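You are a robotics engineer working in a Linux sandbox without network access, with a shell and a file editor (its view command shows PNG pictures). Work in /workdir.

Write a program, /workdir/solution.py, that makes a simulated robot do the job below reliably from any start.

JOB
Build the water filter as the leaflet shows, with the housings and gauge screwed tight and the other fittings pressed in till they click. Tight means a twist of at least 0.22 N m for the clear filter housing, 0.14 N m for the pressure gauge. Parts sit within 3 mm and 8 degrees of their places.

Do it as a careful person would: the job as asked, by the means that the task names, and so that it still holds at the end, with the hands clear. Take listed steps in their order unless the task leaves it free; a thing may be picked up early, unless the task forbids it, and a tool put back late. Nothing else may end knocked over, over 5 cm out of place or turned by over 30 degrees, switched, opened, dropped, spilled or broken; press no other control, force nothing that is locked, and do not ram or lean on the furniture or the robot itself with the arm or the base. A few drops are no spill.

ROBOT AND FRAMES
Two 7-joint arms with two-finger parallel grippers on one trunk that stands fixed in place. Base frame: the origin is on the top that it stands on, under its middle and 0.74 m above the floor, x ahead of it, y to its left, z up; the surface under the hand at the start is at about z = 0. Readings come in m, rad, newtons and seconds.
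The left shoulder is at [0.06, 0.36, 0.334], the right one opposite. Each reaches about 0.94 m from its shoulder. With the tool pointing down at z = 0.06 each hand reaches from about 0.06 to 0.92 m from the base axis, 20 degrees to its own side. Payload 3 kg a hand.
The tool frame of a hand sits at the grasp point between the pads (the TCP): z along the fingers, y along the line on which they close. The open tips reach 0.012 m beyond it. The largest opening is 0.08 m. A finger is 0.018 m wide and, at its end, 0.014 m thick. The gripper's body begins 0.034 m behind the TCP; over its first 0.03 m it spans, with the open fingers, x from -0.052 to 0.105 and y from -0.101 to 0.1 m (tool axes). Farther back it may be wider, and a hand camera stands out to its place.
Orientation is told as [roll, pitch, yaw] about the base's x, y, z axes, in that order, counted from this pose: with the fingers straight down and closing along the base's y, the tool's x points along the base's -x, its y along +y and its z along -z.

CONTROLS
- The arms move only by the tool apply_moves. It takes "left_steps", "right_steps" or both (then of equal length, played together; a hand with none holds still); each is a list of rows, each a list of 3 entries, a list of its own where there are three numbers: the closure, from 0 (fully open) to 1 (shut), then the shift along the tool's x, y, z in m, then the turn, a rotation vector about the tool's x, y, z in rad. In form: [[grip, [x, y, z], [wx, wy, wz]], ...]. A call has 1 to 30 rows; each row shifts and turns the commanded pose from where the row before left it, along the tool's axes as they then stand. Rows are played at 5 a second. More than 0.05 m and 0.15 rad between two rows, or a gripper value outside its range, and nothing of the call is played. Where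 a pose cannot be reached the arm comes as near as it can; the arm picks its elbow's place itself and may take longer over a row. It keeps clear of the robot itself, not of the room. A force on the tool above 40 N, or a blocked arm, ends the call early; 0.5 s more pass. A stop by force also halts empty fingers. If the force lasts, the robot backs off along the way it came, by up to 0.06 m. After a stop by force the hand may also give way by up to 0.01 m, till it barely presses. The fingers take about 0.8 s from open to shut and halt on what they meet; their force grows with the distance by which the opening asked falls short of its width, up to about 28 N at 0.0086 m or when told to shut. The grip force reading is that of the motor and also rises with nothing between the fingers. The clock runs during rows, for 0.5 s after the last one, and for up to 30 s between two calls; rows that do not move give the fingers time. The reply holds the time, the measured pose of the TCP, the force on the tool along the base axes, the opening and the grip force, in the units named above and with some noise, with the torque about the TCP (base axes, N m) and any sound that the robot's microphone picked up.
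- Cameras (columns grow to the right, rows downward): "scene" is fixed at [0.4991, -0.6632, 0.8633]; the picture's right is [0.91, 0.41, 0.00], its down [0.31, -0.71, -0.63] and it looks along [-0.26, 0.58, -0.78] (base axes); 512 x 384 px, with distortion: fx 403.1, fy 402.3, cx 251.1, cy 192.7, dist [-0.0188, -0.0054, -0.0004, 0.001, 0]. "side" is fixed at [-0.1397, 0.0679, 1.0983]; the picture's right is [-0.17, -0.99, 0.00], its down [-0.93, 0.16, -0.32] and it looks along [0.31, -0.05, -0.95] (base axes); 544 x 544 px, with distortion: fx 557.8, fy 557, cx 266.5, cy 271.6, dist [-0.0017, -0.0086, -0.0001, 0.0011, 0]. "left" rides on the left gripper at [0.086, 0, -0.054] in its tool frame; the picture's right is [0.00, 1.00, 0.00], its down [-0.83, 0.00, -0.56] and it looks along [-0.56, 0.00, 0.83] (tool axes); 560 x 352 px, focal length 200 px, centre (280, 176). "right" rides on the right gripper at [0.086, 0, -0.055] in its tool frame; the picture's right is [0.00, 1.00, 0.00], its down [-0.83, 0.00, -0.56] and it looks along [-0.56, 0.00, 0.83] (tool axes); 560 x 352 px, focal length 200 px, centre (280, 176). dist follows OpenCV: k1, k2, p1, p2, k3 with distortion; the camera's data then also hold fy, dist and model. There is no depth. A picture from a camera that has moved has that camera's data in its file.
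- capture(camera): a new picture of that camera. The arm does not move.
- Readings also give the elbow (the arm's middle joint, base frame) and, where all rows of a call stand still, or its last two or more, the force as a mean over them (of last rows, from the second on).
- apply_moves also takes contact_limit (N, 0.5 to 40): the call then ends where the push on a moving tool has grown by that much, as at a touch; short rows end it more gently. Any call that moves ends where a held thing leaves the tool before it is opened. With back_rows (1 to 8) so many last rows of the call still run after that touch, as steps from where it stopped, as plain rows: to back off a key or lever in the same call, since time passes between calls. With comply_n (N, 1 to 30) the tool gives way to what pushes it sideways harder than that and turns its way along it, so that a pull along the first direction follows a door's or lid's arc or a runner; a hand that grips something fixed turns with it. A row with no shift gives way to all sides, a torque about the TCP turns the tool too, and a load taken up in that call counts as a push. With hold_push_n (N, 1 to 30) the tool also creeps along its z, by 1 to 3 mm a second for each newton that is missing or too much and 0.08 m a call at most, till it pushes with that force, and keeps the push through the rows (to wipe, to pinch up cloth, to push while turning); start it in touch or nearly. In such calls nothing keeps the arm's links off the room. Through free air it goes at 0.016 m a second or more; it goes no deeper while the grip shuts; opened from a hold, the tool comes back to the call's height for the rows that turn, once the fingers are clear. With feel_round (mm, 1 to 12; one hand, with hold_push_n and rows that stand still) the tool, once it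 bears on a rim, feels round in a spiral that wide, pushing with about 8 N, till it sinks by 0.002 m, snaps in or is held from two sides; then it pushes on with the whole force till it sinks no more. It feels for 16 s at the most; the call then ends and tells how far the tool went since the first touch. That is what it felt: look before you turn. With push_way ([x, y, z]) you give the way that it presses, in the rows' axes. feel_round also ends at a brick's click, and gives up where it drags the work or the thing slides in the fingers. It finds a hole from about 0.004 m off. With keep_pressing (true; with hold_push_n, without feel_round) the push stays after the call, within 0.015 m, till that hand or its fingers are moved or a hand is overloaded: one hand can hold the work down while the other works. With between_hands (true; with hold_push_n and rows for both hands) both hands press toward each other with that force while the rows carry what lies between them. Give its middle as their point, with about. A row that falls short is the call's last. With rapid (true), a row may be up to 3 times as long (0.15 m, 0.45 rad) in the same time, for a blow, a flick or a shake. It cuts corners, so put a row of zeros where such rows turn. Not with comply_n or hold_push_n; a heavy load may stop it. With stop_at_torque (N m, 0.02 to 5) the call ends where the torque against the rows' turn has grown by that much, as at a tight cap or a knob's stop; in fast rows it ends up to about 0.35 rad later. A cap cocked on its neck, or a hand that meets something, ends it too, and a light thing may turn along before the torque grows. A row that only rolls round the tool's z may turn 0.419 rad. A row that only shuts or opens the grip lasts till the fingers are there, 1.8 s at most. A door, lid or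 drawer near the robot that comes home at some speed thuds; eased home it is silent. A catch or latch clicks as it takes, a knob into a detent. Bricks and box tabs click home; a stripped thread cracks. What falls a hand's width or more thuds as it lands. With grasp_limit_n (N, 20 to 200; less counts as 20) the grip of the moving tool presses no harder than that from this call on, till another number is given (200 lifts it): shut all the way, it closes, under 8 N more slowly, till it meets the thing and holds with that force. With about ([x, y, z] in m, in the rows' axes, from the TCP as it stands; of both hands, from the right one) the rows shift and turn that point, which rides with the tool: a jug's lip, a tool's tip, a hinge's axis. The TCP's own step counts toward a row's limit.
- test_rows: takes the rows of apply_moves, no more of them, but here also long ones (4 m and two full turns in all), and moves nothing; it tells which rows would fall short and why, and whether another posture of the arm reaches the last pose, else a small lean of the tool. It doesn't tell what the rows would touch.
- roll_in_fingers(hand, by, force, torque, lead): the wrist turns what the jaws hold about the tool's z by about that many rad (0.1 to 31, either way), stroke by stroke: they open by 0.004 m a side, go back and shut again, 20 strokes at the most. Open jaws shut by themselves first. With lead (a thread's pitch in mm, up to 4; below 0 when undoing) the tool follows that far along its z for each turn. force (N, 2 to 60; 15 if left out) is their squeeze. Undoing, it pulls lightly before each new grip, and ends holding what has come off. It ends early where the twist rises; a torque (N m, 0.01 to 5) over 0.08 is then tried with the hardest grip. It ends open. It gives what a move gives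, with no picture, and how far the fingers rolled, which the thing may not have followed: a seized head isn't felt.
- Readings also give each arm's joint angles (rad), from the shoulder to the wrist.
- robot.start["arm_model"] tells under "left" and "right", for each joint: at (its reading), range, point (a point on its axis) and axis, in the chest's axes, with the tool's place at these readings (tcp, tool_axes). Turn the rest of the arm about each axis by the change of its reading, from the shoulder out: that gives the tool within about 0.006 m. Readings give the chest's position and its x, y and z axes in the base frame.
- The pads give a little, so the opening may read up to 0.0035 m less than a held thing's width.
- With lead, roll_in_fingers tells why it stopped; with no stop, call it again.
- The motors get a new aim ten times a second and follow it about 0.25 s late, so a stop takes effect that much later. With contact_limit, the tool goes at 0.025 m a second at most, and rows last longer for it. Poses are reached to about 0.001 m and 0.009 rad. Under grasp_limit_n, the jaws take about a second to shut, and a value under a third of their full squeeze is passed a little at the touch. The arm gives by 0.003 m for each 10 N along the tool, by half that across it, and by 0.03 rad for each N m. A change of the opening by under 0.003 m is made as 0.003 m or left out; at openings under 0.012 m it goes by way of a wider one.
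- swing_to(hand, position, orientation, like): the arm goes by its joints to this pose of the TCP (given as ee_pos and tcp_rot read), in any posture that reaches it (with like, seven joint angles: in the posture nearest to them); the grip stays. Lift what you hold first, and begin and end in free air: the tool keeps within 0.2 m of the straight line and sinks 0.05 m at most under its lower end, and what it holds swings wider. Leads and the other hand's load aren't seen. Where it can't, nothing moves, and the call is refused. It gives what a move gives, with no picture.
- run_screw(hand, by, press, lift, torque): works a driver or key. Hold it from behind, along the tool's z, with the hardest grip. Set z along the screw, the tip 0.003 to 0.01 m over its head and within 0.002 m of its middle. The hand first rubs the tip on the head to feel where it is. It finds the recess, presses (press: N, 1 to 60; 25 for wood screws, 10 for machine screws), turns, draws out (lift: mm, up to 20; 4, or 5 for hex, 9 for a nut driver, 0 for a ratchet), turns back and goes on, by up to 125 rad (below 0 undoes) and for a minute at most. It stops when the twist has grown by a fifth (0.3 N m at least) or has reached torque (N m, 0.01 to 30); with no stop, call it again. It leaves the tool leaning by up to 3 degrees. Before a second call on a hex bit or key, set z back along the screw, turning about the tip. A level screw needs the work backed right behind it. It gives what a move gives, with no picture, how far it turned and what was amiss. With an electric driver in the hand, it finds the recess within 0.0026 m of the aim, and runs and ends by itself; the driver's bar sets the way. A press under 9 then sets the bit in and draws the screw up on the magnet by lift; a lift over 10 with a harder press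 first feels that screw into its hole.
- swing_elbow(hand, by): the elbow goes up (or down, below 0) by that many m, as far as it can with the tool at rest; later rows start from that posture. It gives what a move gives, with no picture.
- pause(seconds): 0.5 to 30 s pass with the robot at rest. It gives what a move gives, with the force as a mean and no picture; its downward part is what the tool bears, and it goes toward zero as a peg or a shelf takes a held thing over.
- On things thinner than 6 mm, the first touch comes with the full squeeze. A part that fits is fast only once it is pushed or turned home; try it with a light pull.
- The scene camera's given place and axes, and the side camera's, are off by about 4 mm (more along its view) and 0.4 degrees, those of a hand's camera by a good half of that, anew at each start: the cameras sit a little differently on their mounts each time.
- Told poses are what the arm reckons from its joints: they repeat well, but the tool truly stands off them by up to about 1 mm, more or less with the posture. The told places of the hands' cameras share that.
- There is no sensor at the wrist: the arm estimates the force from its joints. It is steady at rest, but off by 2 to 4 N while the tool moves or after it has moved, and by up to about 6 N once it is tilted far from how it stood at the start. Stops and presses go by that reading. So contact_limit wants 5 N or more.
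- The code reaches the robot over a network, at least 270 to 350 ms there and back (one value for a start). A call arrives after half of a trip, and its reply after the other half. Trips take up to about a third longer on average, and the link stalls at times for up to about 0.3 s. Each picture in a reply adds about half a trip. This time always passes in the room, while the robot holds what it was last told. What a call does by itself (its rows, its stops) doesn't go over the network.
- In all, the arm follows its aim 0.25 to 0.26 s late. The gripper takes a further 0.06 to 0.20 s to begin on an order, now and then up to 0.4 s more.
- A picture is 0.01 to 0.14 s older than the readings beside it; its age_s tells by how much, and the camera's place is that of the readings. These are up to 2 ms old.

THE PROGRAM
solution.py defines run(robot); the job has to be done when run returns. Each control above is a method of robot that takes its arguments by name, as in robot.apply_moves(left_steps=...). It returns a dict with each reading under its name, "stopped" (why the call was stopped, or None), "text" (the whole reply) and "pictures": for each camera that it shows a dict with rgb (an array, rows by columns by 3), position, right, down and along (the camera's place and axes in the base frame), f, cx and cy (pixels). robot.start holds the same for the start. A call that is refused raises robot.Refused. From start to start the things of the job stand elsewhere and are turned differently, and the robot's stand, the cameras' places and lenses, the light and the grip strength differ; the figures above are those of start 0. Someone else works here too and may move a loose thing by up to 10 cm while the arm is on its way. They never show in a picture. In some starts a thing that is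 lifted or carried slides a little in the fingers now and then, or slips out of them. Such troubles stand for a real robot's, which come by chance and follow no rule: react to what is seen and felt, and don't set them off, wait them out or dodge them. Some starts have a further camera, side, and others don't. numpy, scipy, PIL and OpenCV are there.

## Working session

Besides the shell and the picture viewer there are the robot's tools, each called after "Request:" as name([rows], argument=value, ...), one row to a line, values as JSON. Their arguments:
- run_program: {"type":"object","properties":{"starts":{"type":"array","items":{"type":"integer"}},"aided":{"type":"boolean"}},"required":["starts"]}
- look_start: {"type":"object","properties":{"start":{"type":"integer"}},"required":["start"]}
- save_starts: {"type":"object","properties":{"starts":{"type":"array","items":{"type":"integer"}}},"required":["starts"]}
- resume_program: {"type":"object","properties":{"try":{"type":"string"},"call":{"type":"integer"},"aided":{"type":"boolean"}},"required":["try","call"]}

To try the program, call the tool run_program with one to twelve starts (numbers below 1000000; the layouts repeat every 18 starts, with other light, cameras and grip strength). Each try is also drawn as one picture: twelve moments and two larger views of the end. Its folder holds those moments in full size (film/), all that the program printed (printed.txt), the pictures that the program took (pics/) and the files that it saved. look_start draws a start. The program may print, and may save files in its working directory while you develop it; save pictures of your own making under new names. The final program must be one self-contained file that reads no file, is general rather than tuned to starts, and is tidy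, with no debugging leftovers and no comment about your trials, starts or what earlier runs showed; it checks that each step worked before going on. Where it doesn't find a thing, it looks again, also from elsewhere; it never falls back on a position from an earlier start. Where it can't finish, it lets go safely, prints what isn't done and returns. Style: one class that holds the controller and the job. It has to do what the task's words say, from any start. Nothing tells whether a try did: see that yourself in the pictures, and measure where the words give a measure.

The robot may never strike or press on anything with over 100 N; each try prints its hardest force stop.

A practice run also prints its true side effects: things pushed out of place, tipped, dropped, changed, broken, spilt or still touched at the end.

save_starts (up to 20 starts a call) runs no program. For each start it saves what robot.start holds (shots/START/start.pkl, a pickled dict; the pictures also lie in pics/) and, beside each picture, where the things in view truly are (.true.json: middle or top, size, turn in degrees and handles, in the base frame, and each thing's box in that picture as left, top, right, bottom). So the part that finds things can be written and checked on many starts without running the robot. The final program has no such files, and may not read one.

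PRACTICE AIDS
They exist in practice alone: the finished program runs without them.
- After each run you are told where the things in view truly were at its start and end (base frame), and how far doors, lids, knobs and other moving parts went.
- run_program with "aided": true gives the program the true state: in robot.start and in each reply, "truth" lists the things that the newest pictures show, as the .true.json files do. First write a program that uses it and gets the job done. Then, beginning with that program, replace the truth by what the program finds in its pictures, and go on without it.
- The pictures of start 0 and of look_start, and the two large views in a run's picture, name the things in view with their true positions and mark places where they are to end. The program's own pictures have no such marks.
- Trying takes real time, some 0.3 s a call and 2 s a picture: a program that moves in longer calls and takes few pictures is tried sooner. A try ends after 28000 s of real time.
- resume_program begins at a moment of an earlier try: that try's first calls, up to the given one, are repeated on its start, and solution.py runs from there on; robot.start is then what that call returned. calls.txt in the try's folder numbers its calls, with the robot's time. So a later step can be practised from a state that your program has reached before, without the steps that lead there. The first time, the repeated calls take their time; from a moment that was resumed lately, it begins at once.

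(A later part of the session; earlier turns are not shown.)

```bash
cd /workdir && ls src tools runs && wc -l src/* && cat src/10_geometry.py src/20_models.py
```

```text
runs:
002_start3
003_start3
004_start4
005_start0
005_start1
005_start2
005_start3
005_start4
005_start5
005_start6
005_start7
005_start8
006_start10
006_start11
006_start12
006_start13
006_start14
006_start15
006_start16
006_start17
006_start9
007_start7
008_start25
008_start43
008_start61
008_start7
008_start79
009_start0
009_start1
009_start19
009_start25
009_start37
009_start55
009_start7
010_start19
010_start37
010_start55
011_start8
012_start0
012_start18
012_start36

src:
10_geometry.py
20_models.py
30_vision.py
32_colour.py
34_search.py
40_arm.py
42_plan.py

tools:
bad.sh
basic.py
data.py
exp.py
lib.py
m_all.py
m_base.py
m_cal.py
m_pad.py
m_parts.py
m_spout.py
measure.py
mont.py
par.sh
show.py
t.py
t_cal.py
t_find.py
t_ik.py
t_plan.py
t_probe.py
top.py
truths.py
why.py
  246 src/10_geometry.py
   93 src/20_models.py
   93 src/30_vision.py
   76 src/32_colour.py
  307 src/34_search.py
  112 src/40_arm.py
  323 src/42_plan.py
 1250 total
import functools
import itertools
import math
from types import SimpleNamespace as Record

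import cv2
import numpy as np
from scipy.spatial.transform import Rotation

MM = 0.001
DEG = math.pi / 180
X, Y, Z = np.eye(3)
DOWN = np.diag([-1.0, 1.0, -1.0])
CORNERS = np.array(list(itertools.product((-1, 1), repeat=3)))


# ------------------------------------------------------------------ poses

def unit(v):
    return np.asarray(v, float) / (np.linalg.norm(v) + 1e-12)


def length(v):
    return float(np.linalg.norm(v))


def wrap(angle):
    return (angle + math.pi) % (2 * math.pi) - math.pi


def turn(vector):
    """The rotation matrix of a rotation vector."""
    return cv2.Rodrigues(np.asarray(vector, float))[0]


def turn_vector(matrix):
    return Rotation.from_matrix(matrix[:3, :3]).as_rotvec()


def turn_onto(a, b):
    """The shortest rotation that takes direction a to direction b."""
    axis = np.cross(a, b)
    if length(axis) < 1e-9:
        axis = 1e-9 * np.cross(a, Y if abs(a[1]) < 0.9 else X)
    return turn(unit(axis) * math.atan2(length(axis), np.dot(a, b)))


def angle_between(a, b):
    return math.atan2(length(np.cross(a, b)), np.dot(a, b))


def level(azimuth):
    return np.array([math.cos(azimuth), math.sin(azimuth), 0.0])


def azimuth_of(v):
    return math.atan2(v[1], v[0])


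def frame(place=(0, 0, 0), axes=np.eye(3)):
    pose = np.eye(4)
    pose[:3, :3], pose[:3, 3] = axes, place
    return pose


def inverse(pose):
    return frame(-pose[:3, 3] @ pose[:3, :3], pose[:3, :3].T)


def carry(pose, points):
    """Points given in a frame, told in the frame's parent."""
    return np.asarray(points) @ pose[:3, :3].T + pose[:3, 3]


def local(pose, points):
    return (np.asarray(points) - pose[:3, 3]) @ pose[:3, :3]


def shifted(pose, by):
    return frame(pose[:3, 3] + by, pose[:3, :3])


def turned(pose, rotation, about):
    return frame(about + rotation @ (pose[:3, 3] - about), rotation @ pose[:3, :3])


def pose_gap(a, b):
    """Distance and angle between two poses."""
    cosine = (np.sum(a[:3, :3] * b[:3, :3]) - 1) / 2
    return length(a[:3, 3] - b[:3, 3]), math.acos(min(1.0, max(-1.0, cosine)))


def between(a, b, step, angle):
    """Evenly spaced poses from a (left out) to b."""
    shift, spin = b[:3, 3] - a[:3, 3], turn_vector(a[:3, :3].T @ b[:3, :3])
    count = max(1, math.ceil(length(shift) / step - 1e-6), math.ceil(length(spin) / angle - 1e-6))
    return [frame(a[:3, 3] + shift * k / count, a[:3, :3] @ turn(spin * k / count)) for k in range(1, count + 1)]


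# ----------------------------------------------------------------- shapes

def rod(start, end, radius, colour=None, bore=0.0, rims="SEse"):
    """A cylinder or tube, sizes in mm. A single number stands for a point on the z axis.

    `rims` names the rims that show as edges: the outer Start and End, the inner start and end.
    """
    start, end = (np.array(p if np.ndim(p) else (0, 0, p), float) * MM for p in (start, end))
    return Record(pose=frame(start, turn_onto(Z, unit(end - start))), height=length(end - start),
                  radius=radius * MM, bore=bore * MM, colour=colour, rims=rims)


def pipe(points, radius, colour):
    return [rod(a, b, radius, colour, rims="") for a, b in zip(points, points[1:])]


def block(low, high, colour=None, within=np.eye(4), edges=True):
    """A box between two corners, in mm."""
    low, high = np.array(low, float) * MM, np.array(high, float) * MM
    return Record(pose=within @ frame((low + high) / 2), half=np.abs(high - low) / 2, colour=colour, edges=edges)


def make_shape(rods=(), blocks=(), step=3 * MM):
    """A union of rods and blocks, with points every `step` along its sharp edges."""
    def spread(span, least=1):
        count = max(least, int(span / step + 0.37))
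        return (np.arange(count)[:, None] + 0.5) / count

    points, tangents, side_rod, side_height = [np.zeros((0, 3))], [np.zeros((0, 3))], [], []
    for index, r in enumerate(rods):
        for rim in r.rims:
            radius, height = r.radius if rim in "SE" else r.bore, r.height if rim in "Ee" else 0
            if radius:
                angles = 2 * math.pi * spread(2 * math.pi * radius, 12)
                points.append(carry(r.pose, radius * (np.cos(angles) * X + np.sin(angles) * Y) + height * Z))
                tangents.append((np.cos(angles) * Y - np.sin(angles) * X) @ r.pose[:3, :3].T)
        heights = r.height * spread(r.height)[:, 0]
        side_rod += [index] * len(heights)
        side_height += list(heights)
    for b in blocks:
        for axis in range(3 * b.edges):
            along, first, second = np.roll(np.eye(3), -axis, 0)
            for corner in (first + second, first - second, second - first, -first - second):
                line = ((2 * spread(2 * b.half[axis]) - 1) * along + corner) * b.half
                points.append(carry(b.pose, line))
                tangents.append(np.tile(b.pose[:3, axis], (len(line), 1)))
    shape = Record(rods=list(rods), blocks=list(blocks), points=np.vstack(points), tangents=np.vstack(tangents),
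                   side_rod=np.array(side_rod, int), side_height=np.array(side_height),
                   start=np.array([r.pose[:3, 3] for r in rods]).reshape(-1, 3),
                   axis=np.array([r.pose[:3, 2] for r in rods]).reshape(-1, 3),
                   height=np.array([r.height for r in rods]), radius=np.array([r.radius for r in rods]),
                   bore=np.array([r.bore for r in rods]))
    ends = np.vstack([shape.start, shape.start + shape.axis * shape.height[:, None]])
    pad = np.tile(shape.radius[:, None] * np.sqrt(np.abs(1 - shape.axis ** 2)), (2, 1))
    extent = np.vstack([ends - pad, ends + pad] + [carry(b.pose, CORNERS * b.half) for b in blocks])
    shape.middle, shape.half = (extent.max(0) + extent.min(0)) / 2, (extent.max(0) - extent.min(0)) / 2
    shape.reach = length(shape.half)
    return shape


def cast(shape, eye, rays, shrink=0.0):
    """For each ray and solid: how many ray lengths from the eye it is first met (inf for a miss)."""
    hits = []
    with np.errstate(all="ignore"):
        if shape.rods:
            offset = eye - shape.start
            rise, lead = rays @ shape.axis.T, np.sum(offset * shape.axis, 1)
            a = np.sum(rays ** 2, 1)[:, None] - rise ** 2 + 1e-18
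            b = rays @ offset.T - rise * lead
            base = b * b - a * (np.sum(offset ** 2, 1) - lead ** 2)
            outer = np.sqrt(base + a * (shape.radius - shrink) * np.abs(shape.radius - shrink))
            inner = np.sqrt(base + a * np.where(shape.bore > 0, shape.bore + shrink, 0) ** 2)
            foot, head = (shrink - lead) / rise, (shape.height - shrink - lead) / rise
            enter = np.maximum((-b - outer) / a, np.minimum(foot, head))
            leave = np.minimum((-b + outer) / a, np.maximum(foot, head))
            enter = np.where(np.abs(enter * a + b) < inner, (inner - b) / a, enter)
            hits.append(np.where((enter < leave) & (leave > 0), enter, np.inf))
        for box in shape.blocks:
            origin, way, half = local(box.pose, eye), rays @ box.pose[:3, :3], box.half - shrink
            near, far = (-half - origin) / way, (half - origin) / way
            enter, leave = np.minimum(near, far).max(1), np.maximum(near, far).min(1)
            hits.append(np.where((enter < leave) & (leave > 0), enter, np.inf)[:, None])
    return np.hstack(hits)


def outline(shape, eye):
    """Points and tangents of a shape's edges and silhouettes from an eye point, and which of them it shows."""
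    points, tangents = shape.points, shape.tangents
    if shape.rods:
        offset = eye - shape.start
        offset = offset - shape.axis * np.sum(offset * shape.axis, 1)[:, None]
        distance = np.linalg.norm(offset, axis=1) + 1e-9
        toward = offset / distance[:, None]
        cosine = np.minimum(1.0, shape.radius / distance)
        front = toward * (shape.radius * cosine * (cosine < 1))[:, None]
        across = np.cross(shape.axis, toward) * (shape.radius * np.sqrt(1 - cosine ** 2))[:, None]
        k = shape.side_rod
        spine = shape.start[k] + shape.axis[k] * shape.side_height[:, None] + front[k]
        points = np.vstack([points, spine + across[k], spine - across[k]])
        tangents = np.vstack([tangents, shape.axis[k], shape.axis[k]])
    return points, tangents, cast(shape, eye, points - eye, 0.15 * MM).min(1) > 1


def clearance(shape, points):
    """Signed distances to a shape from points in its frame."""
    nearest = np.full(len(points), np.inf)
    if shape.rods:
        rise = points @ shape.axis.T - np.sum(shape.start * shape.axis, 1)
        square = np.sum(points ** 2, 1)[:, None] - 2 * points @ shape.start.T + np.sum(shape.start ** 2, 1)
        aside = np.sqrt(np.abs(square - rise ** 2))
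        radial = np.maximum(aside - shape.radius, np.where(shape.bore > 0, shape.bore, -1) - aside)
        axial = np.abs(rise - shape.height / 2) - shape.height / 2
        outside = np.hypot(np.maximum(radial, 0), np.maximum(axial, 0))
        nearest = (outside + np.minimum(np.maximum(radial, axial), 0)).min(1)
    for box in shape.blocks:
        over = np.abs(local(box.pose, points)) - box.half
        outside = np.sqrt(np.sum(np.maximum(over, 0) ** 2, 1))
        nearest = np.minimum(nearest, outside + np.minimum(over.max(1), 0))
    return nearest


def skin(shape, count):
    """About `count` points spread over a shape's open faces, with their normals, areas and colours."""
    faces = []
    for r in shape.rods:
        faces += [(r, 0, 2 * math.pi * r.radius * r.height)]
        faces += [(r, end, math.pi * (r.radius ** 2 - r.bore ** 2)) for end in (-1, 1)]
    for b in shape.blocks:
        faces += [(b, way, 4 * np.prod(b.half) / abs(b.half @ way)) for way in (X, Y, Z, -X, -Y, -Z)]
    total, rows = sum(area for _, _, area in faces), []
    for index, (solid, way, area) in enumerate(faces):
        number = max(2, round(count * area / total))
        u, v = (np.arange(number)[:, None] + 0.5) / number, (np.arange(number)[:, None] + index / 3) * 0.618034 % 1
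        if np.ndim(way):
            first, second = np.roll(way, 1), np.roll(way, 2)
            normals, points = np.tile(way, (number, 1)), (way + (2 * u - 1) * first + (2 * v - 1) * second) * solid.half
        else:
            normals = np.cos(2 * math.pi * v) * X + np.sin(2 * math.pi * v) * Y
            points = normals * solid.radius + u * solid.height * Z
            if way:
                points = normals * np.sqrt(u * solid.radius ** 2 + (1 - u) * solid.bore ** 2)
                normals, points = np.tile(way * Z, (number, 1)), points + (way > 0) * solid.height * Z
        points, normals = carry(solid.pose, points), normals @ solid.pose[:3, :3].T
        bare = clearance(shape, points + 0.2 * MM * normals) > 0
        rows += [(point, normal, area / number, solid.colour) for point, normal in zip(points[bare], normals[bare])]
    points, normals, areas, colours = zip(*rows)
    return Record(points=np.array(points), normals=np.array(normals), areas=np.array(areas), colours=colours)


# ----------------------------------------------------------------- things

def finger_blocks(opening):
    half = opening / 2 / MM
    steps = ((9, 0, 14, -9, 12), (10, 6, 21, -19, -9), (11, 10, 27, -35, -19))
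    return [block((-w, side * (half + inner), top), (w, side * (half + outer), tip))
            for side in (-1, 1) for w, inner, outer, top, tip in steps]


def pad_lines():
    """Edges of the open fingers that their own camera sees."""
    lines = (((8.7, 41.5, 9.83), (8.7, 52.8, 9.83)), ((8.7, 49.28, -5.1), (8.7, 49.28, 7.8)),
             ((8.7, 54.32, -2.5), (8.7, 54.32, 7.8)), ((8.7, 54.32, -3.46), (10.4, 67.05, -26)),
             ((-8, 41.5, -6.6), (-8, 47.8, -6.6)), ((-6, 47.03, -6.6), (6, 47.03, -6.6)))
    return make_shape([rod(*np.multiply(line, (1, side, 1)), 0, rims="") for line in lines for side in (-1, 1)],
                      step=1.5 * MM)


PALM = [block((-19, -102, -60), (19, 102, -34))]
PAD_LINES = pad_lines()
CAMERA_PLACE = np.array([86, 0, -54]) * MM

DECK = 34
COLLARS = {"cream": (-86, 24), "black": (0, 24), "green": (86, 24)}
PORTS = {"elbow": (-120, -44), "gauge": (-60, -44), "stopper": (0, -44), "knob": (60, -44), "spout": (120, -44)}
# Sockets on the parts boards: x, y, top and bore.
SOCKETS = {"grey board": ((-42, -5, 22, 5), (52, -5, 22, 5)), "blue board": ((0, -80, 21, 5), (45, 92, 29, 6.3))}
# Length and radius of the fittings' stems.
STEMS = {"elbow": (12, 4.7), "gauge": (11, 4.5), "stopper": (10.5, 4.3), "spout": (18, 5.9)}
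FURNITURE = ("base", "leaflet", "grey board", "blue board")
TWO_ENDED = ("ring", *COLLARS)
ROUND = ("housing", "stopper", "knob", "gauge", *TWO_ENDED)


def base_shape():
    rods = []
    for colour, (x, y) in COLLARS.items():
        rods += [rod((x, y, DECK), (x, y, 48.5), 23.9, bore=21.8, rims="S"),
                 rod((x, y, 37), (x, y, 50.7), 22.4, bore=21.8, rims="se"), rod((x, y, 37), (x, y, 56), 6.4),
                 rod((x, y, DECK), (x, y, 36.9), 21.8, colour, rims="")]
    for port, radius, bore, top in (("elbow", 10, 5.1, 47.7), ("gauge", 9, 5.2, 45.5), ("stopper", 9, 4.9, 45.5),
                                    ("knob", 9, 0, 40), ("knob", 3.9, 0, 52.5), ("spout", 11, 6.2, 53.5)):
        rods.append(rod(PORTS[port] + (DECK,), PORTS[port] + (top,), radius, bore=bore, rims="SEe"))
    for z in (3.5, DECK - 3.5):
        rods += pipe([(141.5 * a, 66.5 * b, z) for a, b in ((1, 1), (-1, 1), (-1, -1), (1, -1), (1, 1))], 3.5, None)
    return make_shape(rods, [block((-145, -70, 3.5), (145, 70, DECK - 3.5), "white", edges=False),
                             block((-141.5, -66.5, 0), (141.5, 66.5, DECK), "white", edges=False)], 4 * MM)


def board_shape(name, colour, rails=()):
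    sockets = [rod((x, y, 8), (x, y, top), bore + 3, bore=bore, rims="e") for x, y, top, bore in SOCKETS[name]]
    bars = [block((x - 2, -117.5, 8), (x + 2, -53.5, 15), edges=False) for x in rails]
    return make_shape(sockets, [block((-124.5, -124.5, 0), (124.5, 124.5, 8), colour)] + bars, 6 * MM)


def leaflet_shape():
    front, back = frame((0, -99 * MM, 0), turn(-30 * DEG * X)), frame((0, 96.5 * MM, 0), turn(9.5 * DEG * X))
    return make_shape([], [block((-210.5, 0, 5.5), (210.5, 1, 303), "white", front),
                           block((-200, -1, 0), (200, 0, 265), None, back, edges=False)], 8 * MM)


def spout_shape():
    bend = [(29.8 * (1 - math.cos(a)), 0, 124.1 + 29.8 * math.sin(a)) for a in np.linspace(0, 162 * DEG, 9)]
    tube = pipe([(0, 0, 38)] + bend, 4.55, "steel")
    tube[-1].rims = "E"
    return make_shape(tube + [rod(0, 18, 5.9, "steel", rims="S"), rod(18, 37.5, 9.8, "steel")])


SHAPES = {
    "base": base_shape(),
    "robot": make_shape([rod(0, 75, 48), rod((0, 0, 75), (-120, 0, 1030), 20)]
                        + [rod((60, y, 0), (60, y, 400), 72) for y in (-360, 360)], [block((-125, -32, 75), (62, 32, 102))]),
    "berth": make_shape([rod((60, y, 40), (60, y, 430), 95) for y in (-360, 360)]),
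    "walls": make_shape([], [block((0, -1700, 0), (150, 150, 1500)), block((-1200, 0, 0), (150, 150, 1500))], 1.0),
    "leaflet": leaflet_shape(),
    "grey board": board_shape("grey board", "grey", [x + side for x in (-84, 0, 84) for side in (-14.5, 14.5)]),
    "blue board": board_shape("blue board", "azure"),
    "ring": make_shape([rod(1, 3, 28.3, "orange", bore=24.8)], step=5 * MM),
    "housing": make_shape([rod(0, 11, 27.3, rims="S"), rod(11, 93, 27.3, "clear", rims="E"),
                           rod(93, 111.3, 15.3, "white", rims="E")], step=4 * MM),
    **{colour: make_shape([rod(0.7, 91.3, 20.1, colour, bore=6.8)]) for colour in COLLARS},
    "stopper": make_shape([rod(0, 10.5, 4.3, "red"), rod(10.5, 25, 7.85, "red")], step=1.5 * MM),
    "knob": make_shape([rod(0, 12, 14.4, "blue", bore=4.5, rims="Ss"), rod(12, 18.5, 14.4, "blue", rims=""),
                        rod(18.5, 20.2, 13.5, "blue", rims="E")], step=2 * MM),
    "gauge": make_shape([rod(0, 12, 4.5, rims="S"), rod(12, 20, 6.5, rims=""), rod(20, 33.5, 20, "black"),
                         rod(33.5, 34, 17.8, "white", rims="E")]),
    "elbow": make_shape([rod(0, 12, 4.7, "white", rims="S"), rod(12, 36.5, 9.1, "white", rims="S"),
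                         rod(36.5, 39, 6.5, "white", rims="E"), rod((7, 0, 29), (24.5, 0, 29), 7.6, "white", rims="E"),
                         rod((24.5, 0, 29), (28, 0, 29), 6.2, "blue", rims="E")], step=2 * MM),
    "spout": spout_shape(),
}
```

```bash
cd /workdir && cat src/40_arm.py src/42_plan.py
```

```text
# ------------------------------------------------------------- kinematics

EASY_POSTURE = np.array([0, 0.1, 0, 2.3, 0, 0.7, 0])
TIGHTEST_ELBOW = 2.96


def make_chain(model, chest):
    """The fixed steps between an arm's joints, each of which turns about its own z."""
    steps, before = [], inverse(chest)
    for point, axis, at in zip(model["point"], model["axis"], model["at"]):
        joint = frame(point, turn_onto(Z, unit(axis)))
        steps.append(inverse(before) @ joint @ frame(axes=turn(-at * Z)))
        before = joint
    tool = frame(model["tcp"], Rotation.from_matrix(np.transpose(model["tool_axes"])).as_matrix())
    low, high = np.transpose(model["range"]) + [[0.1], [-0.1]]
    low[3], high[3] = 0.85, TIGHTEST_ELBOW
    return Record(steps=steps, tip=inverse(before) @ tool, low=low, high=high, shoulder=(steps[0] @ steps[1])[:3, 3])


def joint_frames(chain, postures):
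    """For each posture, the frames of the seven joints and of the tool."""
    postures = np.atleast_2d(postures)
    spins = np.tile(np.eye(4), postures.shape + (1, 1))
    spins[..., 0, 0] = spins[..., 1, 1] = np.cos(postures)
    spins[..., 1, 0] = np.sin(postures)
    spins[..., 0, 1] = -spins[..., 1, 0]
    frames = [chain.steps[0] @ spins[:, 0]]
    for k in range(1, 7):
        frames.append(frames[-1] @ chain.steps[k] @ spins[:, k])
    return np.stack(frames + [frames[-1] @ chain.tip], 1)


def follow(chain, postures, goals, rounds=3, ease=0.0):
    """The postures that reach the goals by the least joint motion, as the arm's own control does; nan if none.

    With `ease`, the elbow also settles toward standing upright over the line from shoulder to wrist.
    """
    postures = np.array(postures, float, ndmin=2)
    live = np.isfinite(postures).all(1)
    angles, goals = postures[live], np.reshape(goals, (-1, 4, 4))[live]
    for left in range(rounds * live.any(), 0, -1):
        frames = joint_frames(chain, angles)
        axes, tool = frames[:, :7, :3, 2], frames[:, 7]
        rates = np.concatenate([np.cross(axes, tool[:, None, :3, 3] - frames[:, :7, :3, 3]), axes], 2)
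        spin = Rotation.from_matrix(goals[:, :3, :3] @ tool[:, :3, :3].transpose(0, 2, 1)).as_rotvec()
        error = np.hstack([goals[:, :3, 3] - tool[:, :3, 3], spin])
        drift = -ease * (left > 2) * angles * (0, 0, 1, 0, 0, 0, 0)
        wanted = error - np.einsum("nji,nj->ni", rates, drift)
        push = np.linalg.solve(rates.transpose(0, 2, 1) @ rates + 1e-5 * np.eye(6), wanted[..., None])
        step = drift + (rates @ push)[..., 0]
        size = np.abs(step).max(1, keepdims=True)
        angles = angles + step / np.maximum(1, size / 0.5)
        reached = (size[:, 0] < 0.02) & np.all((chain.low - 0.03 < angles) & (angles < chain.high + 0.03), 1)
        postures[live] = np.where(reached[:, None], angles, np.nan)
    return postures


def postures_for(chain, goals, bend=1, swivel=0.0):
    """Postures that reach the goals with the wrist bent one way (1) or the other (-1); nan if none."""
    def aim(joint, have, want):
        frames = joint_frames(chain, postures)
        axis = frames[:, joint, :3, 2]
        have, want = np.cross(axis, have(frames)), np.cross(axis, want)
        postures[:, joint] += np.arctan2(np.sum(np.cross(have, want) * axis, 1), np.sum(have * want, 1))

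    folds = np.linspace(3.0, 0.5, 26)
    spans = joint_frames(chain, np.outer(folds, np.eye(7)[3]))[:, 4, :3, 3] - chain.shoulder
    wrist = goals[:, :3, 3] - 0.207 * goals[:, :3, 2] - chain.shoulder
    postures = np.tile(EASY_POSTURE * (1, 1, 1, 1, 1, bend, 1) + swivel * np.eye(7)[2], (len(goals), 1))
    offset = -0.088 * wrist * (1, 1, 0) / np.linalg.norm(wrist[:, :2], axis=1, keepdims=True)
    for _ in range(2):
        postures[:, 3] = np.interp(np.linalg.norm(wrist + offset, axis=1), np.linalg.norm(spans, axis=1), folds)
        for joint in (0, 1):
            aim(joint, lambda frames: frames[:, 4, :3, 3] - chain.shoulder, wrist + offset)
        for joint in (4, 5) if bend > 0 else (5,):
            aim(joint, lambda frames: frames[:, 7, :3, 2], goals[:, :3, 2])
        frames = joint_frames(chain, postures)
        offset = frames[:, 4, :3, 3] - frames[:, 7, :3, 3] + 0.207 * frames[:, 7, :3, 2]
    aim(6, lambda frames: frames[:, 7, :3, 0], goals[:, :3, 0])
    middle = (chain.low + chain.high) / 2
    return follow(chain, wrap(postures - middle) + middle, goals, 7, ease=float(not swivel))


def posture_costs(chain, postures):
    """How awkward postures are; inf beyond the joints' ranges."""
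    spare = np.minimum(postures - chain.low, chain.high - postures)
    costs = np.sum(np.exp(-spare.clip(0) / (0.2, 0.2, 0.2, 0.05, 0.3, 0.12, 0.2)), 1) * 2 + 0.15 * postures[:, 4] ** 2
    return np.where(np.all(spare > 0, 1), costs + 0.8 * postures[:, 2] ** 2, np.inf)


ARM_RADII = np.array([80, 85, 75, 70, 65, 55, 55, 60]) * MM


def arm_balls(frames):
    """Centres of balls that cover an arm from the upper arm to the last joint."""
    upper, elbow, wrist, tool = (frames[:, k, :3, 3] for k in (2, 3, 4, 7))
    forearm, side, pointing = (frames[:, k, :3, 2] for k in (4, 5, 7))
    back = forearm * np.sign(np.sum(forearm * (elbow - wrist), 1, keepdims=True))
    return np.stack([upper, elbow, wrist + 0.27 * back, wrist + 0.14 * back, wrist, wrist + 0.07 * side,
                     wrist - 0.07 * side, tool - 0.207 * pointing], 1)


def arm_thing(chain, posture):
    """An arm at rest as an obstacle for the other one, with the berth that the robot keeps round it."""
    frames = joint_frames(chain, posture)[0]
    joints = [chain.shoulder * (1, 1, 0), *frames[[1, 2, 3, 4], :3, 3], carry(frames[7], -0.207 * Z), frames[6, :3, 3]]
    links = [rod((a + 0.07 * unit(a - b)) / MM, (b + 0.07 * unit(b - a)) / MM, 90, rims="")
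             for a, b in zip(joints, joints[1:])]
    hand = block((-75, -125, -130), (135, 125, 35), within=frames[7], edges=False)
    return Record(kind="arm", shape=make_shape(links, [hand], 1.0), pose=np.eye(4))


# ------------------------------------------------------ room for the hand

CELL, MAP_LOW, MAP_SIZE = 1.5 * MM, np.array([-0.15, -0.85]), np.array([720, 1160])
# Margins of the fingers and of the hand's body, in cells, and what it costs to have less.
MARGINS = (((1, np.inf), (2, 1.5), (4, 0.5)), ((2, np.inf), (4, 4.0), (7, 2.0), (10, 0.8)))


def shell(rods, blocks, step, count):
    shape = make_shape(rods, blocks, step)
    return np.float32(np.vstack([shape.points[clearance(shape, shape.points) > -MM], skin(shape, count).points]))


HAND_POINTS = shell([rod(-110, -94, 32), rod(-175, -110, 44), rod((0, 0, -125), (-62, -62, -125), 16),
                     rod((30, 0, -96), (85, 0, -75), 9)],
                    [block((-20, -102, -105), (20, 102, -34)), block((-52, -16, -80), (-20, 16, -43)),
                     block((-14, -15, -28), (14, 15, 0), within=frame(CAMERA_PLACE, turn(-34 * DEG * Y)))], 8 * MM, 330)
FINGER_POINTS = shell([], finger_blocks(0.002), 4 * MM, 120)
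FINGER_SIDES = np.float32(np.sign(FINGER_POINTS) * Y)


def cells_of(points):
    return np.int32((points[..., :2] - np.float32(MAP_LOW)) / np.float32(CELL) + 0.5).clip(0, MAP_SIZE - 1)


@functools.lru_cache(120)
def top_view(kind, pose_bytes):
    """The window of the map that a thing covers, and the heights of its top there."""
    shape, pose = SHAPES[kind], np.frombuffer(pose_bytes).reshape(4, 4)
    corners = cells_of(carry(pose, shape.middle + CORNERS * shape.half))
    window = tuple(slice(low, high + 1) for low, high in zip(corners.min(0), corners.max(0)))
    spots = np.moveaxis(np.mgrid[window], 0, -1) * CELL + MAP_LOW
    eye = np.append(spots.mean((0, 1)) + 0.1, 1000)
    rays = np.pad(spots.reshape(-1, 2), ((0, 0), (0, 1))) - eye
    depth = cast(shape, local(pose, eye), rays @ pose[:3, :3]).min(1).reshape(spots.shape[:2])
    return window, np.float32(eye[2] * (1 - np.minimum(depth, 1)))


def relief(things, widest=10):
    """Height maps of the things, widened by 0, 1, 2 ... cells."""
    maps = [np.zeros(MAP_SIZE, np.float32)]
    for thing in things:
        window, heights = top_view(thing.kind, thing.pose.tobytes())
        maps[0][window] = np.maximum(maps[0][window], heights)
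    for k in range(widest):
        maps.append(cv2.dilate(maps[-1], cv2.getStructuringElement((cv2.MORPH_CROSS, cv2.MORPH_RECT)[k % 2], (3, 3))))
    return maps


def headroom(maps, poses, points):
    """For each height map and pose, how far the lowest of the points stays above the map."""
    room = np.empty((len(maps), len(poses)))
    for first in range(0, len(poses), 200):
        some = np.float32(poses[first:first + 200])
        x, y, z = (some[:, :3, :3] @ np.float32(points.T) + some[:, :3, 3:]).transpose(1, 0, 2)
        row, column = (np.int32((value - float(low)) / CELL + 0.5).clip(0, size - 1)
                       for value, low, size in zip((x, y), MAP_LOW, MAP_SIZE))
        index = row * MAP_SIZE[1] + column
        room[:, first:first + 200] = [(z - heights.take(index)).min(1) for heights in maps]
    return room


def finger_points(opening):
    return FINGER_POINTS + FINGER_SIDES * (opening / 2 - MM)


def crowding(maps, tools, points, margins, above):
    """What it costs that the points have little room when the tool comes straight down to each pose."""
    cells, prices = np.transpose(margins)
    room = headroom([maps[int(k)] for k in cells], tools, points)
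    return np.where(room < np.reshape(above(cells), (-1, 1)), prices[:, None], 0).sum(0)


def hand_costs(maps, own, tools, grip):
    """For each tool pose at a part, what the hand's place costs and how wide the fingers may open there."""
    costs = (np.arccos(np.clip(-tools[:, 2, 2], -1, 1)) / (45 * DEG)) ** 2 + 15 * tools[:, 2, 1] ** 2
    costs[(tools[:, 2, 2] > 0.1) | (np.abs(tools[:, 2, 1]) > 0.6)] = np.inf
    openings, live = np.zeros(len(tools)), np.isfinite(costs)
    costs[live] += crowding(maps, tools[live], HAND_POINTS, MARGINS[1], lambda cells: 0.7 * CELL * cells)
    live = np.isfinite(costs)
    costs[live] += crowding(own, tools[live], HAND_POINTS, [(2, np.inf)], lambda cells: 0.003)
    costs[live] += crowding(maps, tools[live], finger_points(grip.width), MARGINS[0][:1], lambda cells: 0.0004)
    live = np.isfinite(costs)
    widths, tries = grip.width + 2 * MM * np.array(grip.gaps), []
    for rank, points in enumerate(map(finger_points, widths)):
        tries.append(0.6 * rank + crowding(maps, tools[live], points, MARGINS[0], lambda cells: 0.0004)
                     + crowding(own, tools[live], points, MARGINS[0][:1], lambda cells: 0.0004))
    costs[live] += np.min(tries, 0)
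    openings[live] = widths[np.argmin(tries, 0)]
    return costs, openings


def arm_room(chain, postures, things, idle):
    """How far the arm stays from the things, and arm and hand from the idle arm."""
    frames = joint_frames(chain, postures)
    balls = arm_balls(frames)
    room = room_round(things + [idle], balls.reshape(-1, 3), 0.13).reshape(balls.shape[:2])
    room = np.minimum(room, balls[..., 2]) - ARM_RADII
    hand = frames[:, 7, :3] @ np.array([(0, -0.09, -0.07, 1), (0, 0.09, -0.07, 1), (0.1, 0, -0.07, 1)]).T
    hand_room = room_round([idle], hand.transpose(0, 2, 1).reshape(-1, 3), 0.06).reshape(-1, 3) - 0.01
    return np.minimum(room.min(1), hand_room.min(1))


def reach_costs(chain, tools, rise, things, idle, thorough=False):
    """What it costs the arm to come down by `rise` to each tool pose, and its posture there."""
    tries = []
    for style in itertools.product((1, -1), (0, -0.7, 0.7) if thorough else (0,)):
        postures = rung = postures_for(chain, tools, *style)
        costs = np.zeros(len(tools))
        for height in np.linspace(0, rise, 3):
            rung = follow(chain, rung, frame(height * Z) @ tools) if height else rung
            here = posture_costs(chain, rung)
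            live = np.isfinite(here)
            room = arm_room(chain, rung[live], things, idle)
            here[live] += np.where(room > 0, 1.5 * np.exp(-np.abs(room) / 0.015), np.inf)
            costs = np.maximum(costs, here)
        tries.append((costs, postures))
    costs, postures = map(np.array, zip(*tries))
    best = costs.argmin(0), np.arange(len(tools))
    return costs[best], postures[best]


# ------------------------------------------------------------------ grips

def hold(width, tips, cost=0.0, beyond=None, aside=0, spins=(0,), leans=(0, 90), gaps=(9, 4)):
    """A way to hold a part, in mm and degrees: the fingertips come down to the height `tips` of the upright
    part and pass its axis by at most `beyond`. The hand leans about the line of closing, either way."""
    leans = {side * lean for lean in range(leans[0], leans[1] + 1, (*leans, 15)[2]) for side in (-1, 1)}
    return Record(width=width, tips=tips, cost=cost, beyond=beyond, aside=aside, spins=spins, leans=leans, gaps=gaps)


def barrel_holds(width, *heights):
    return ([hold(width, tips, 0.3 + 0.1 * rank, gaps=(12, 5)) for rank, tips in enumerate(heights)]
            + [hold(width, tips, 1.5, 5, leans=(45, 135), gaps=(12, 5)) for tips in (5, 38, 70)])


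HOLDS = {
    "ring": [hold(3.6, tips, cost, aside=side * 26.5, leans=(0, 45), gaps=(5, 3.2))
             for tips, cost in ((-2.5, 0), (0.7, 2.5)) for side in (-1, 1)],
    **{colour: barrel_holds(40.2, 66, 45, 76) for colour in COLLARS},
    "housing": [hold(30.8, 96.5), hold(30.8, 96.5, 1.5, 3, leans=(60, 90), gaps=(10, 7, 4))] + barrel_holds(54.6, 73, 50),
    "elbow": [hold(37.1, tips, cost, beyond, side * -9.45, (side * 90,), leans) for side in (-1, 1)
              for tips, cost, beyond, leans in ((18, 0, None, (0, 60)), (21, 0.3, 7, (36, 90, 6)), (21, 2, 4, (45, 135)))]
    + [hold(18.2, 18, 0.5, spins=(0, 180), leans=(0, 60))],
    "gauge": [hold(39.5, 16), hold(39.5, 21, 0.5), hold(39.5, 18, 1.5, 5, leans=(45, 180))],
    "stopper": [hold(15.2, 12.5), hold(15.2, 15.5, 1.0), hold(15.2, 12.5, 0.4, 5, leans=(30, 135))],
    "knob": [hold(29, 2.5), hold(29, 8, 0.8), hold(29, 12, 2.0), hold(29, 2.5, 0.8, 8, leans=(30, 180))],
    "spout": [hold(9.3, tips, cost, spins=spins, leans=(0, 60)) for tips in (121, 100, 70)
              for spins, cost in (((0, 180), 0), ((-30, 30, 150, 210), 0.8))],
}


@functools.lru_cache(None)
def grips_of(kind):
    """All the poses of the tool in a part's frame at which it may be held."""
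    grips = []
    for way in HOLDS[kind]:
        for spin, lean in itertools.product(way.spins, np.radians(sorted(way.leans))):
            sine, cosine = abs(math.sin(lean)), math.cos(lean)
            depth, span = 9 * sine + max(12 * cosine, -9 * cosine), 12 * sine + 9 * abs(cosine)
            back = max(0, span - (way.beyond or span))
            if kind == "ring" and lean:
                bite = 2.5 - way.tips
                back = 12 * sine - 9 * cosine + (min(18 * cosine, bite * cosine / sine) - bite * sine / cosine) / 2
            place = np.array([back * np.sign(lean), way.aside, way.tips + depth]) * MM
            pose = frame(axes=turn(spin * DEG * Z)) @ frame(place, turn(lean * Y) @ DOWN)
            eye = carry(pose, CAMERA_PLACE)
            blind = length(eye[:2]) < 0.045 and kind != "ring" or kind == "spout" and eye[0] > 3 * abs(eye[1])
            grips.append(Record(pose=pose, width=way.width * MM, gaps=way.gaps, tips=way.tips * MM,
                                cost=way.cost + 0.8 * blind))
    return grips


def rough_grips(part):
    """Grips right across a small part that does not stand, wherever two of its sides face each other."""
    grips, points = [], carry(part.pose, np.vstack([part.shape.points, probes(part.kind).hull]))
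    for spin in spins(24) if part.shape.reach < 0.04 and part.pose[2, 2] < 0.9 and part.kind != "ring" else ():
        along = points @ spin[:, 1]
        ends = np.array([points[np.abs(along - end) < MM].mean(0) for end in (along.min(), along.max())])
        tips = max(points[:, 2].min() + 0.0025, ends[:, 2].min() - 0.008)
        for lean in np.radians(range(-45, 46, 15)) if angle_between(ends[1] - ends[0], spin[:, 1]) < 20 * DEG else ():
            place = np.append(ends.mean(0)[:2], tips + 0.009 * abs(math.sin(lean)) + 0.012 * math.cos(lean))
            grips.append(Record(pose=inverse(part.pose) @ frame(place, spin @ turn(lean * Y) @ DOWN),
                                width=np.ptp(along), gaps=(8, 4), tips=0.0, cost=2.5))
    return grips


def alike_poses(kind, pose, flips=True):
    """The poses at which a part is much the same to the fingers, among them those that let them close level."""
    if kind not in ROUND:
        droop = np.clip(-pose[2, 0] * pose[2, 1], -0.2, 0.2)
        return (pose @ frame(axes=turn(droop * Z)))[None]
    slope = pose[2, :2] if length(pose[2, :2]) > 0.1 else pose[0, :2]
    poses = [pose @ frame(axes=turn((azimuth_of(slope) + k * 15 * DEG) * Z)) for k in range(24)]
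    if flips and kind in TWO_ENDED:
        poses += [pose @ turned(np.eye(4), turn(math.pi * Y), SHAPES[kind].middle) for pose in poses]
    return np.array(poses)


# ------------------------------------------------------------------ plans

SKEWS = np.array([(0, 0, 0), (0, 0, 7.5)])


def best_stances(scene, kind, pose, grips, rise, taking=False):
    """For each arm and each of the numbered grips, the easiest stance at a part with the given pose.

    The scene holds the arms that may be used, the other things with their maps, and stances that have failed.
    """
    own, poses, stances = relief([make_thing(kind, pose)], 2), alike_poses(kind, pose, taking), []
    if taking and scene.thorough:
        poses = np.concatenate([poses @ turned(np.eye(4), turn(skew * DEG), SHAPES[kind].middle) for skew in SKEWS])
    for number, grip in grips.items():
        tools = poses @ grip.pose
        costs, openings = hand_costs(scene.maps, own, tools, grip)
        stances += [Record(grip=grip, number=number, part=poses[k], tool=tools[k], opening=openings[k], cost=costs[k])
                    for k in np.flatnonzero(np.isfinite(costs))]
    best = {}
    for arm in scene.arms * bool(stances):
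        tools = np.array([stance.tool for stance in stances])
        costs, postures = reach_costs(arm.chain, tools, rise, scene.things, arm.idle_twin, scene.thorough)
        for tool in arm.failures:
            near = np.linalg.norm(tools[:, :3, 3] - tool[:3, 3], axis=1) < 0.02
            costs += near * 12 * np.exp(-np.sum((tools - tool)[:, :3, :3] ** 2, (1, 2)) / 0.3)
        for stance, cost, posture in zip(stances, costs, postures):
            key = arm.name, stance.number
            if stance.cost + cost < (best[key].cost if key in best else np.inf):
                best[key] = Record(**{**vars(stance), "cost": stance.cost + cost}, arm=arm, posture=posture, rise=rise)
    return best


def best_move(takes, puts):
    """The easiest pair of stances that share an arm and a grip; its cost is infinite if there is none."""
    moves = [Record(take=takes[key], put=put, cost=takes[key].cost + put.cost + put.grip.cost)
             for key, put in puts.items() if key in takes]
    return min(moves, key=lambda move: move.cost, default=Record(cost=np.inf))


def at_rest(kind, pose):
    """A seen pose, set upright and down on the table, a board or its rails where it nearly is so."""
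    way = Z * np.sign(pose[2, 2])
    if kind != "spout" and angle_between(pose[:3, 2], way) < 6 * DEG:
        pose = turned(pose, turn_onto(pose[:3, 2], way), carry(pose, SHAPES[kind].middle))
    levels = (1, 9, 16, DECK + 1) if kind == "ring" else (0, 8, DECK)
    drop = min((foot_of(kind, pose) - height * MM for height in levels), key=abs)
    return shifted(pose, -drop * Z * (-0.004 < drop < 0.002))


def open_spots(maps, kind, old_place, count=4):
    """Flat places with room round them, within easy reach, where a part may be set down."""
    heights, reach = maps[0][::4, ::4], SHAPES[kind].reach
    spots = np.moveaxis(np.indices(heights.shape), 0, -1) * 4 * CELL + MAP_LOW
    flat = cv2.morphologyEx(heights, cv2.MORPH_GRADIENT, np.ones((3, 3))) < 0.001
    to_step, to_thing, to_tall = (4 * CELL * cv2.distanceTransform(np.uint8(mask), cv2.DIST_L2, 5) for mask in
                                  (flat & (heights < 0.01), maps[2][::4, ::4] < 0.02, maps[2][::4, ::4] < 0.06))
    from_arm = np.hypot(spots[..., 0] - 0.06, np.abs(spots[..., 1]) - 0.36)
    merit = to_tall.clip(0, 0.16) + to_thing.clip(0, 0.08) - 2 * (np.abs(from_arm - 0.39) - 0.06).clip(0)
    merit -= (np.abs(spots[..., 1]) - 0.3).clip(0) + (0.1 - np.linalg.norm(spots - old_place[:2], axis=2)).clip(0)
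    merit[(to_step < 0.6 * reach + 0.01) | (np.abs(spots[..., 1]) > 0.52) | (spots[..., 0] < 0.2)] = -np.inf
    for _ in range(count):
        best = np.unravel_index(merit.argmax(), merit.shape)
        if np.isfinite(merit[best]):
            yield np.append(spots[best], heights[best])
        merit[np.linalg.norm(spots - spots[best], axis=2) < 0.12] = -np.inf


def spins(count):
    return [turn(2 * math.pi * k / count * Z) for k in range(count)]


def stations(scene, part):
    """Poses at which a part can be left for a new grip, each with the depth by which it sinks in there."""
    kind, axes = part.kind, part.pose[:3, :3]
    loose = [thing for thing in scene.things if thing.kind in HOLDS]
    for foot in socket_feet(kind, scene.things):
        if room_round(loose, foot[None] + 0.015 * Z)[0] > 0.025:
            yield from ((frame(foot, spin), STEMS[kind][0] * MM) for spin in spins(1 if kind in ROUND else 6))
    if abs(axes[2, 2]) < 0.55:
        axes = turn_onto(axes[:, 2], unit(axes[:, 2] * (1, 1, 0))) @ axes
    standing, lying = [np.eye(3)] * (kind not in STEMS), [spin @ axes for spin in spins(4) if abs(axes[2, 2]) < 0.9]
    spots = list(open_spots(scene.maps, kind, middle_of(part)))
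    for axes, spot in [*itertools.product(standing, spots), *itertools.product(lying, spots[:2])]:
        place = (spot - axes @ part.shape.middle) * (1, 1, 0) + (spot[2] - foot_of(kind, frame(axes=axes))) * Z
        yield frame(place, axes), 0.0


def plan_move(scene, part, goal, depth, detour, takes=None):
    """The next move of a part toward its goal: straight there or, where that is easier by `detour`, to a station.

    A part that is not round may also wait loosely in its goal, turned another way. With no goal, it is put aside.
    """
    def stances(pose, sink, keys, final=False):
        found = best_stances(scene, part.kind, pose, {number: grips[number] for _, number in keys}, sink + 0.04)
        for stance in found.values():
            stance.depth, stance.final = sink, final
        return found

    def by_way_of(pose, sink, keys, ends):
        found = stances(pose, sink, keys)
        if found and goal is not None:
            numbered = {number: grips[number] for _, number in ends}
            rest = best_move(best_stances(scene, part.kind, pose, numbered, 0.05, True), ends).cost
            for stance in found.values():
                stance.cost += rest + detour
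        return found

    grips = dict(enumerate(grips_of(part.kind) + rough_grips(part)))
    takes = takes or best_stances(scene, part.kind, part.pose, grips, 0.05, True)
    grips.update({stance.number: stance.grip for stance in takes.values()})
    keys = [(None, number) for number in grips if takes]
    puts = {} if goal is None else stances(goal, depth, keys, True)
    least = sum(min((stance.cost for stance in side.values()), default=0) for side in (takes, puts)) + detour
    if part.kind not in ROUND and puts and best_move(takes, puts).cost > least + 2:
        for found in [by_way_of(goal @ frame(0.005 * Z, spin), depth - 0.005, keys, puts) for spin in spins(8)[1:]]:
            puts.update({key: put for key, put in found.items() if key not in puts or put.cost < puts[key].cost})
    best = best_move(takes, puts)
    for pose, sink in stations(scene, part) if takes else ():
        if best.cost < least + 4:
            break
        best = min(best, best_move(takes, by_way_of(pose, sink, takes, puts)), key=lambda move: move.cost)
    best.part = part
    return best
```

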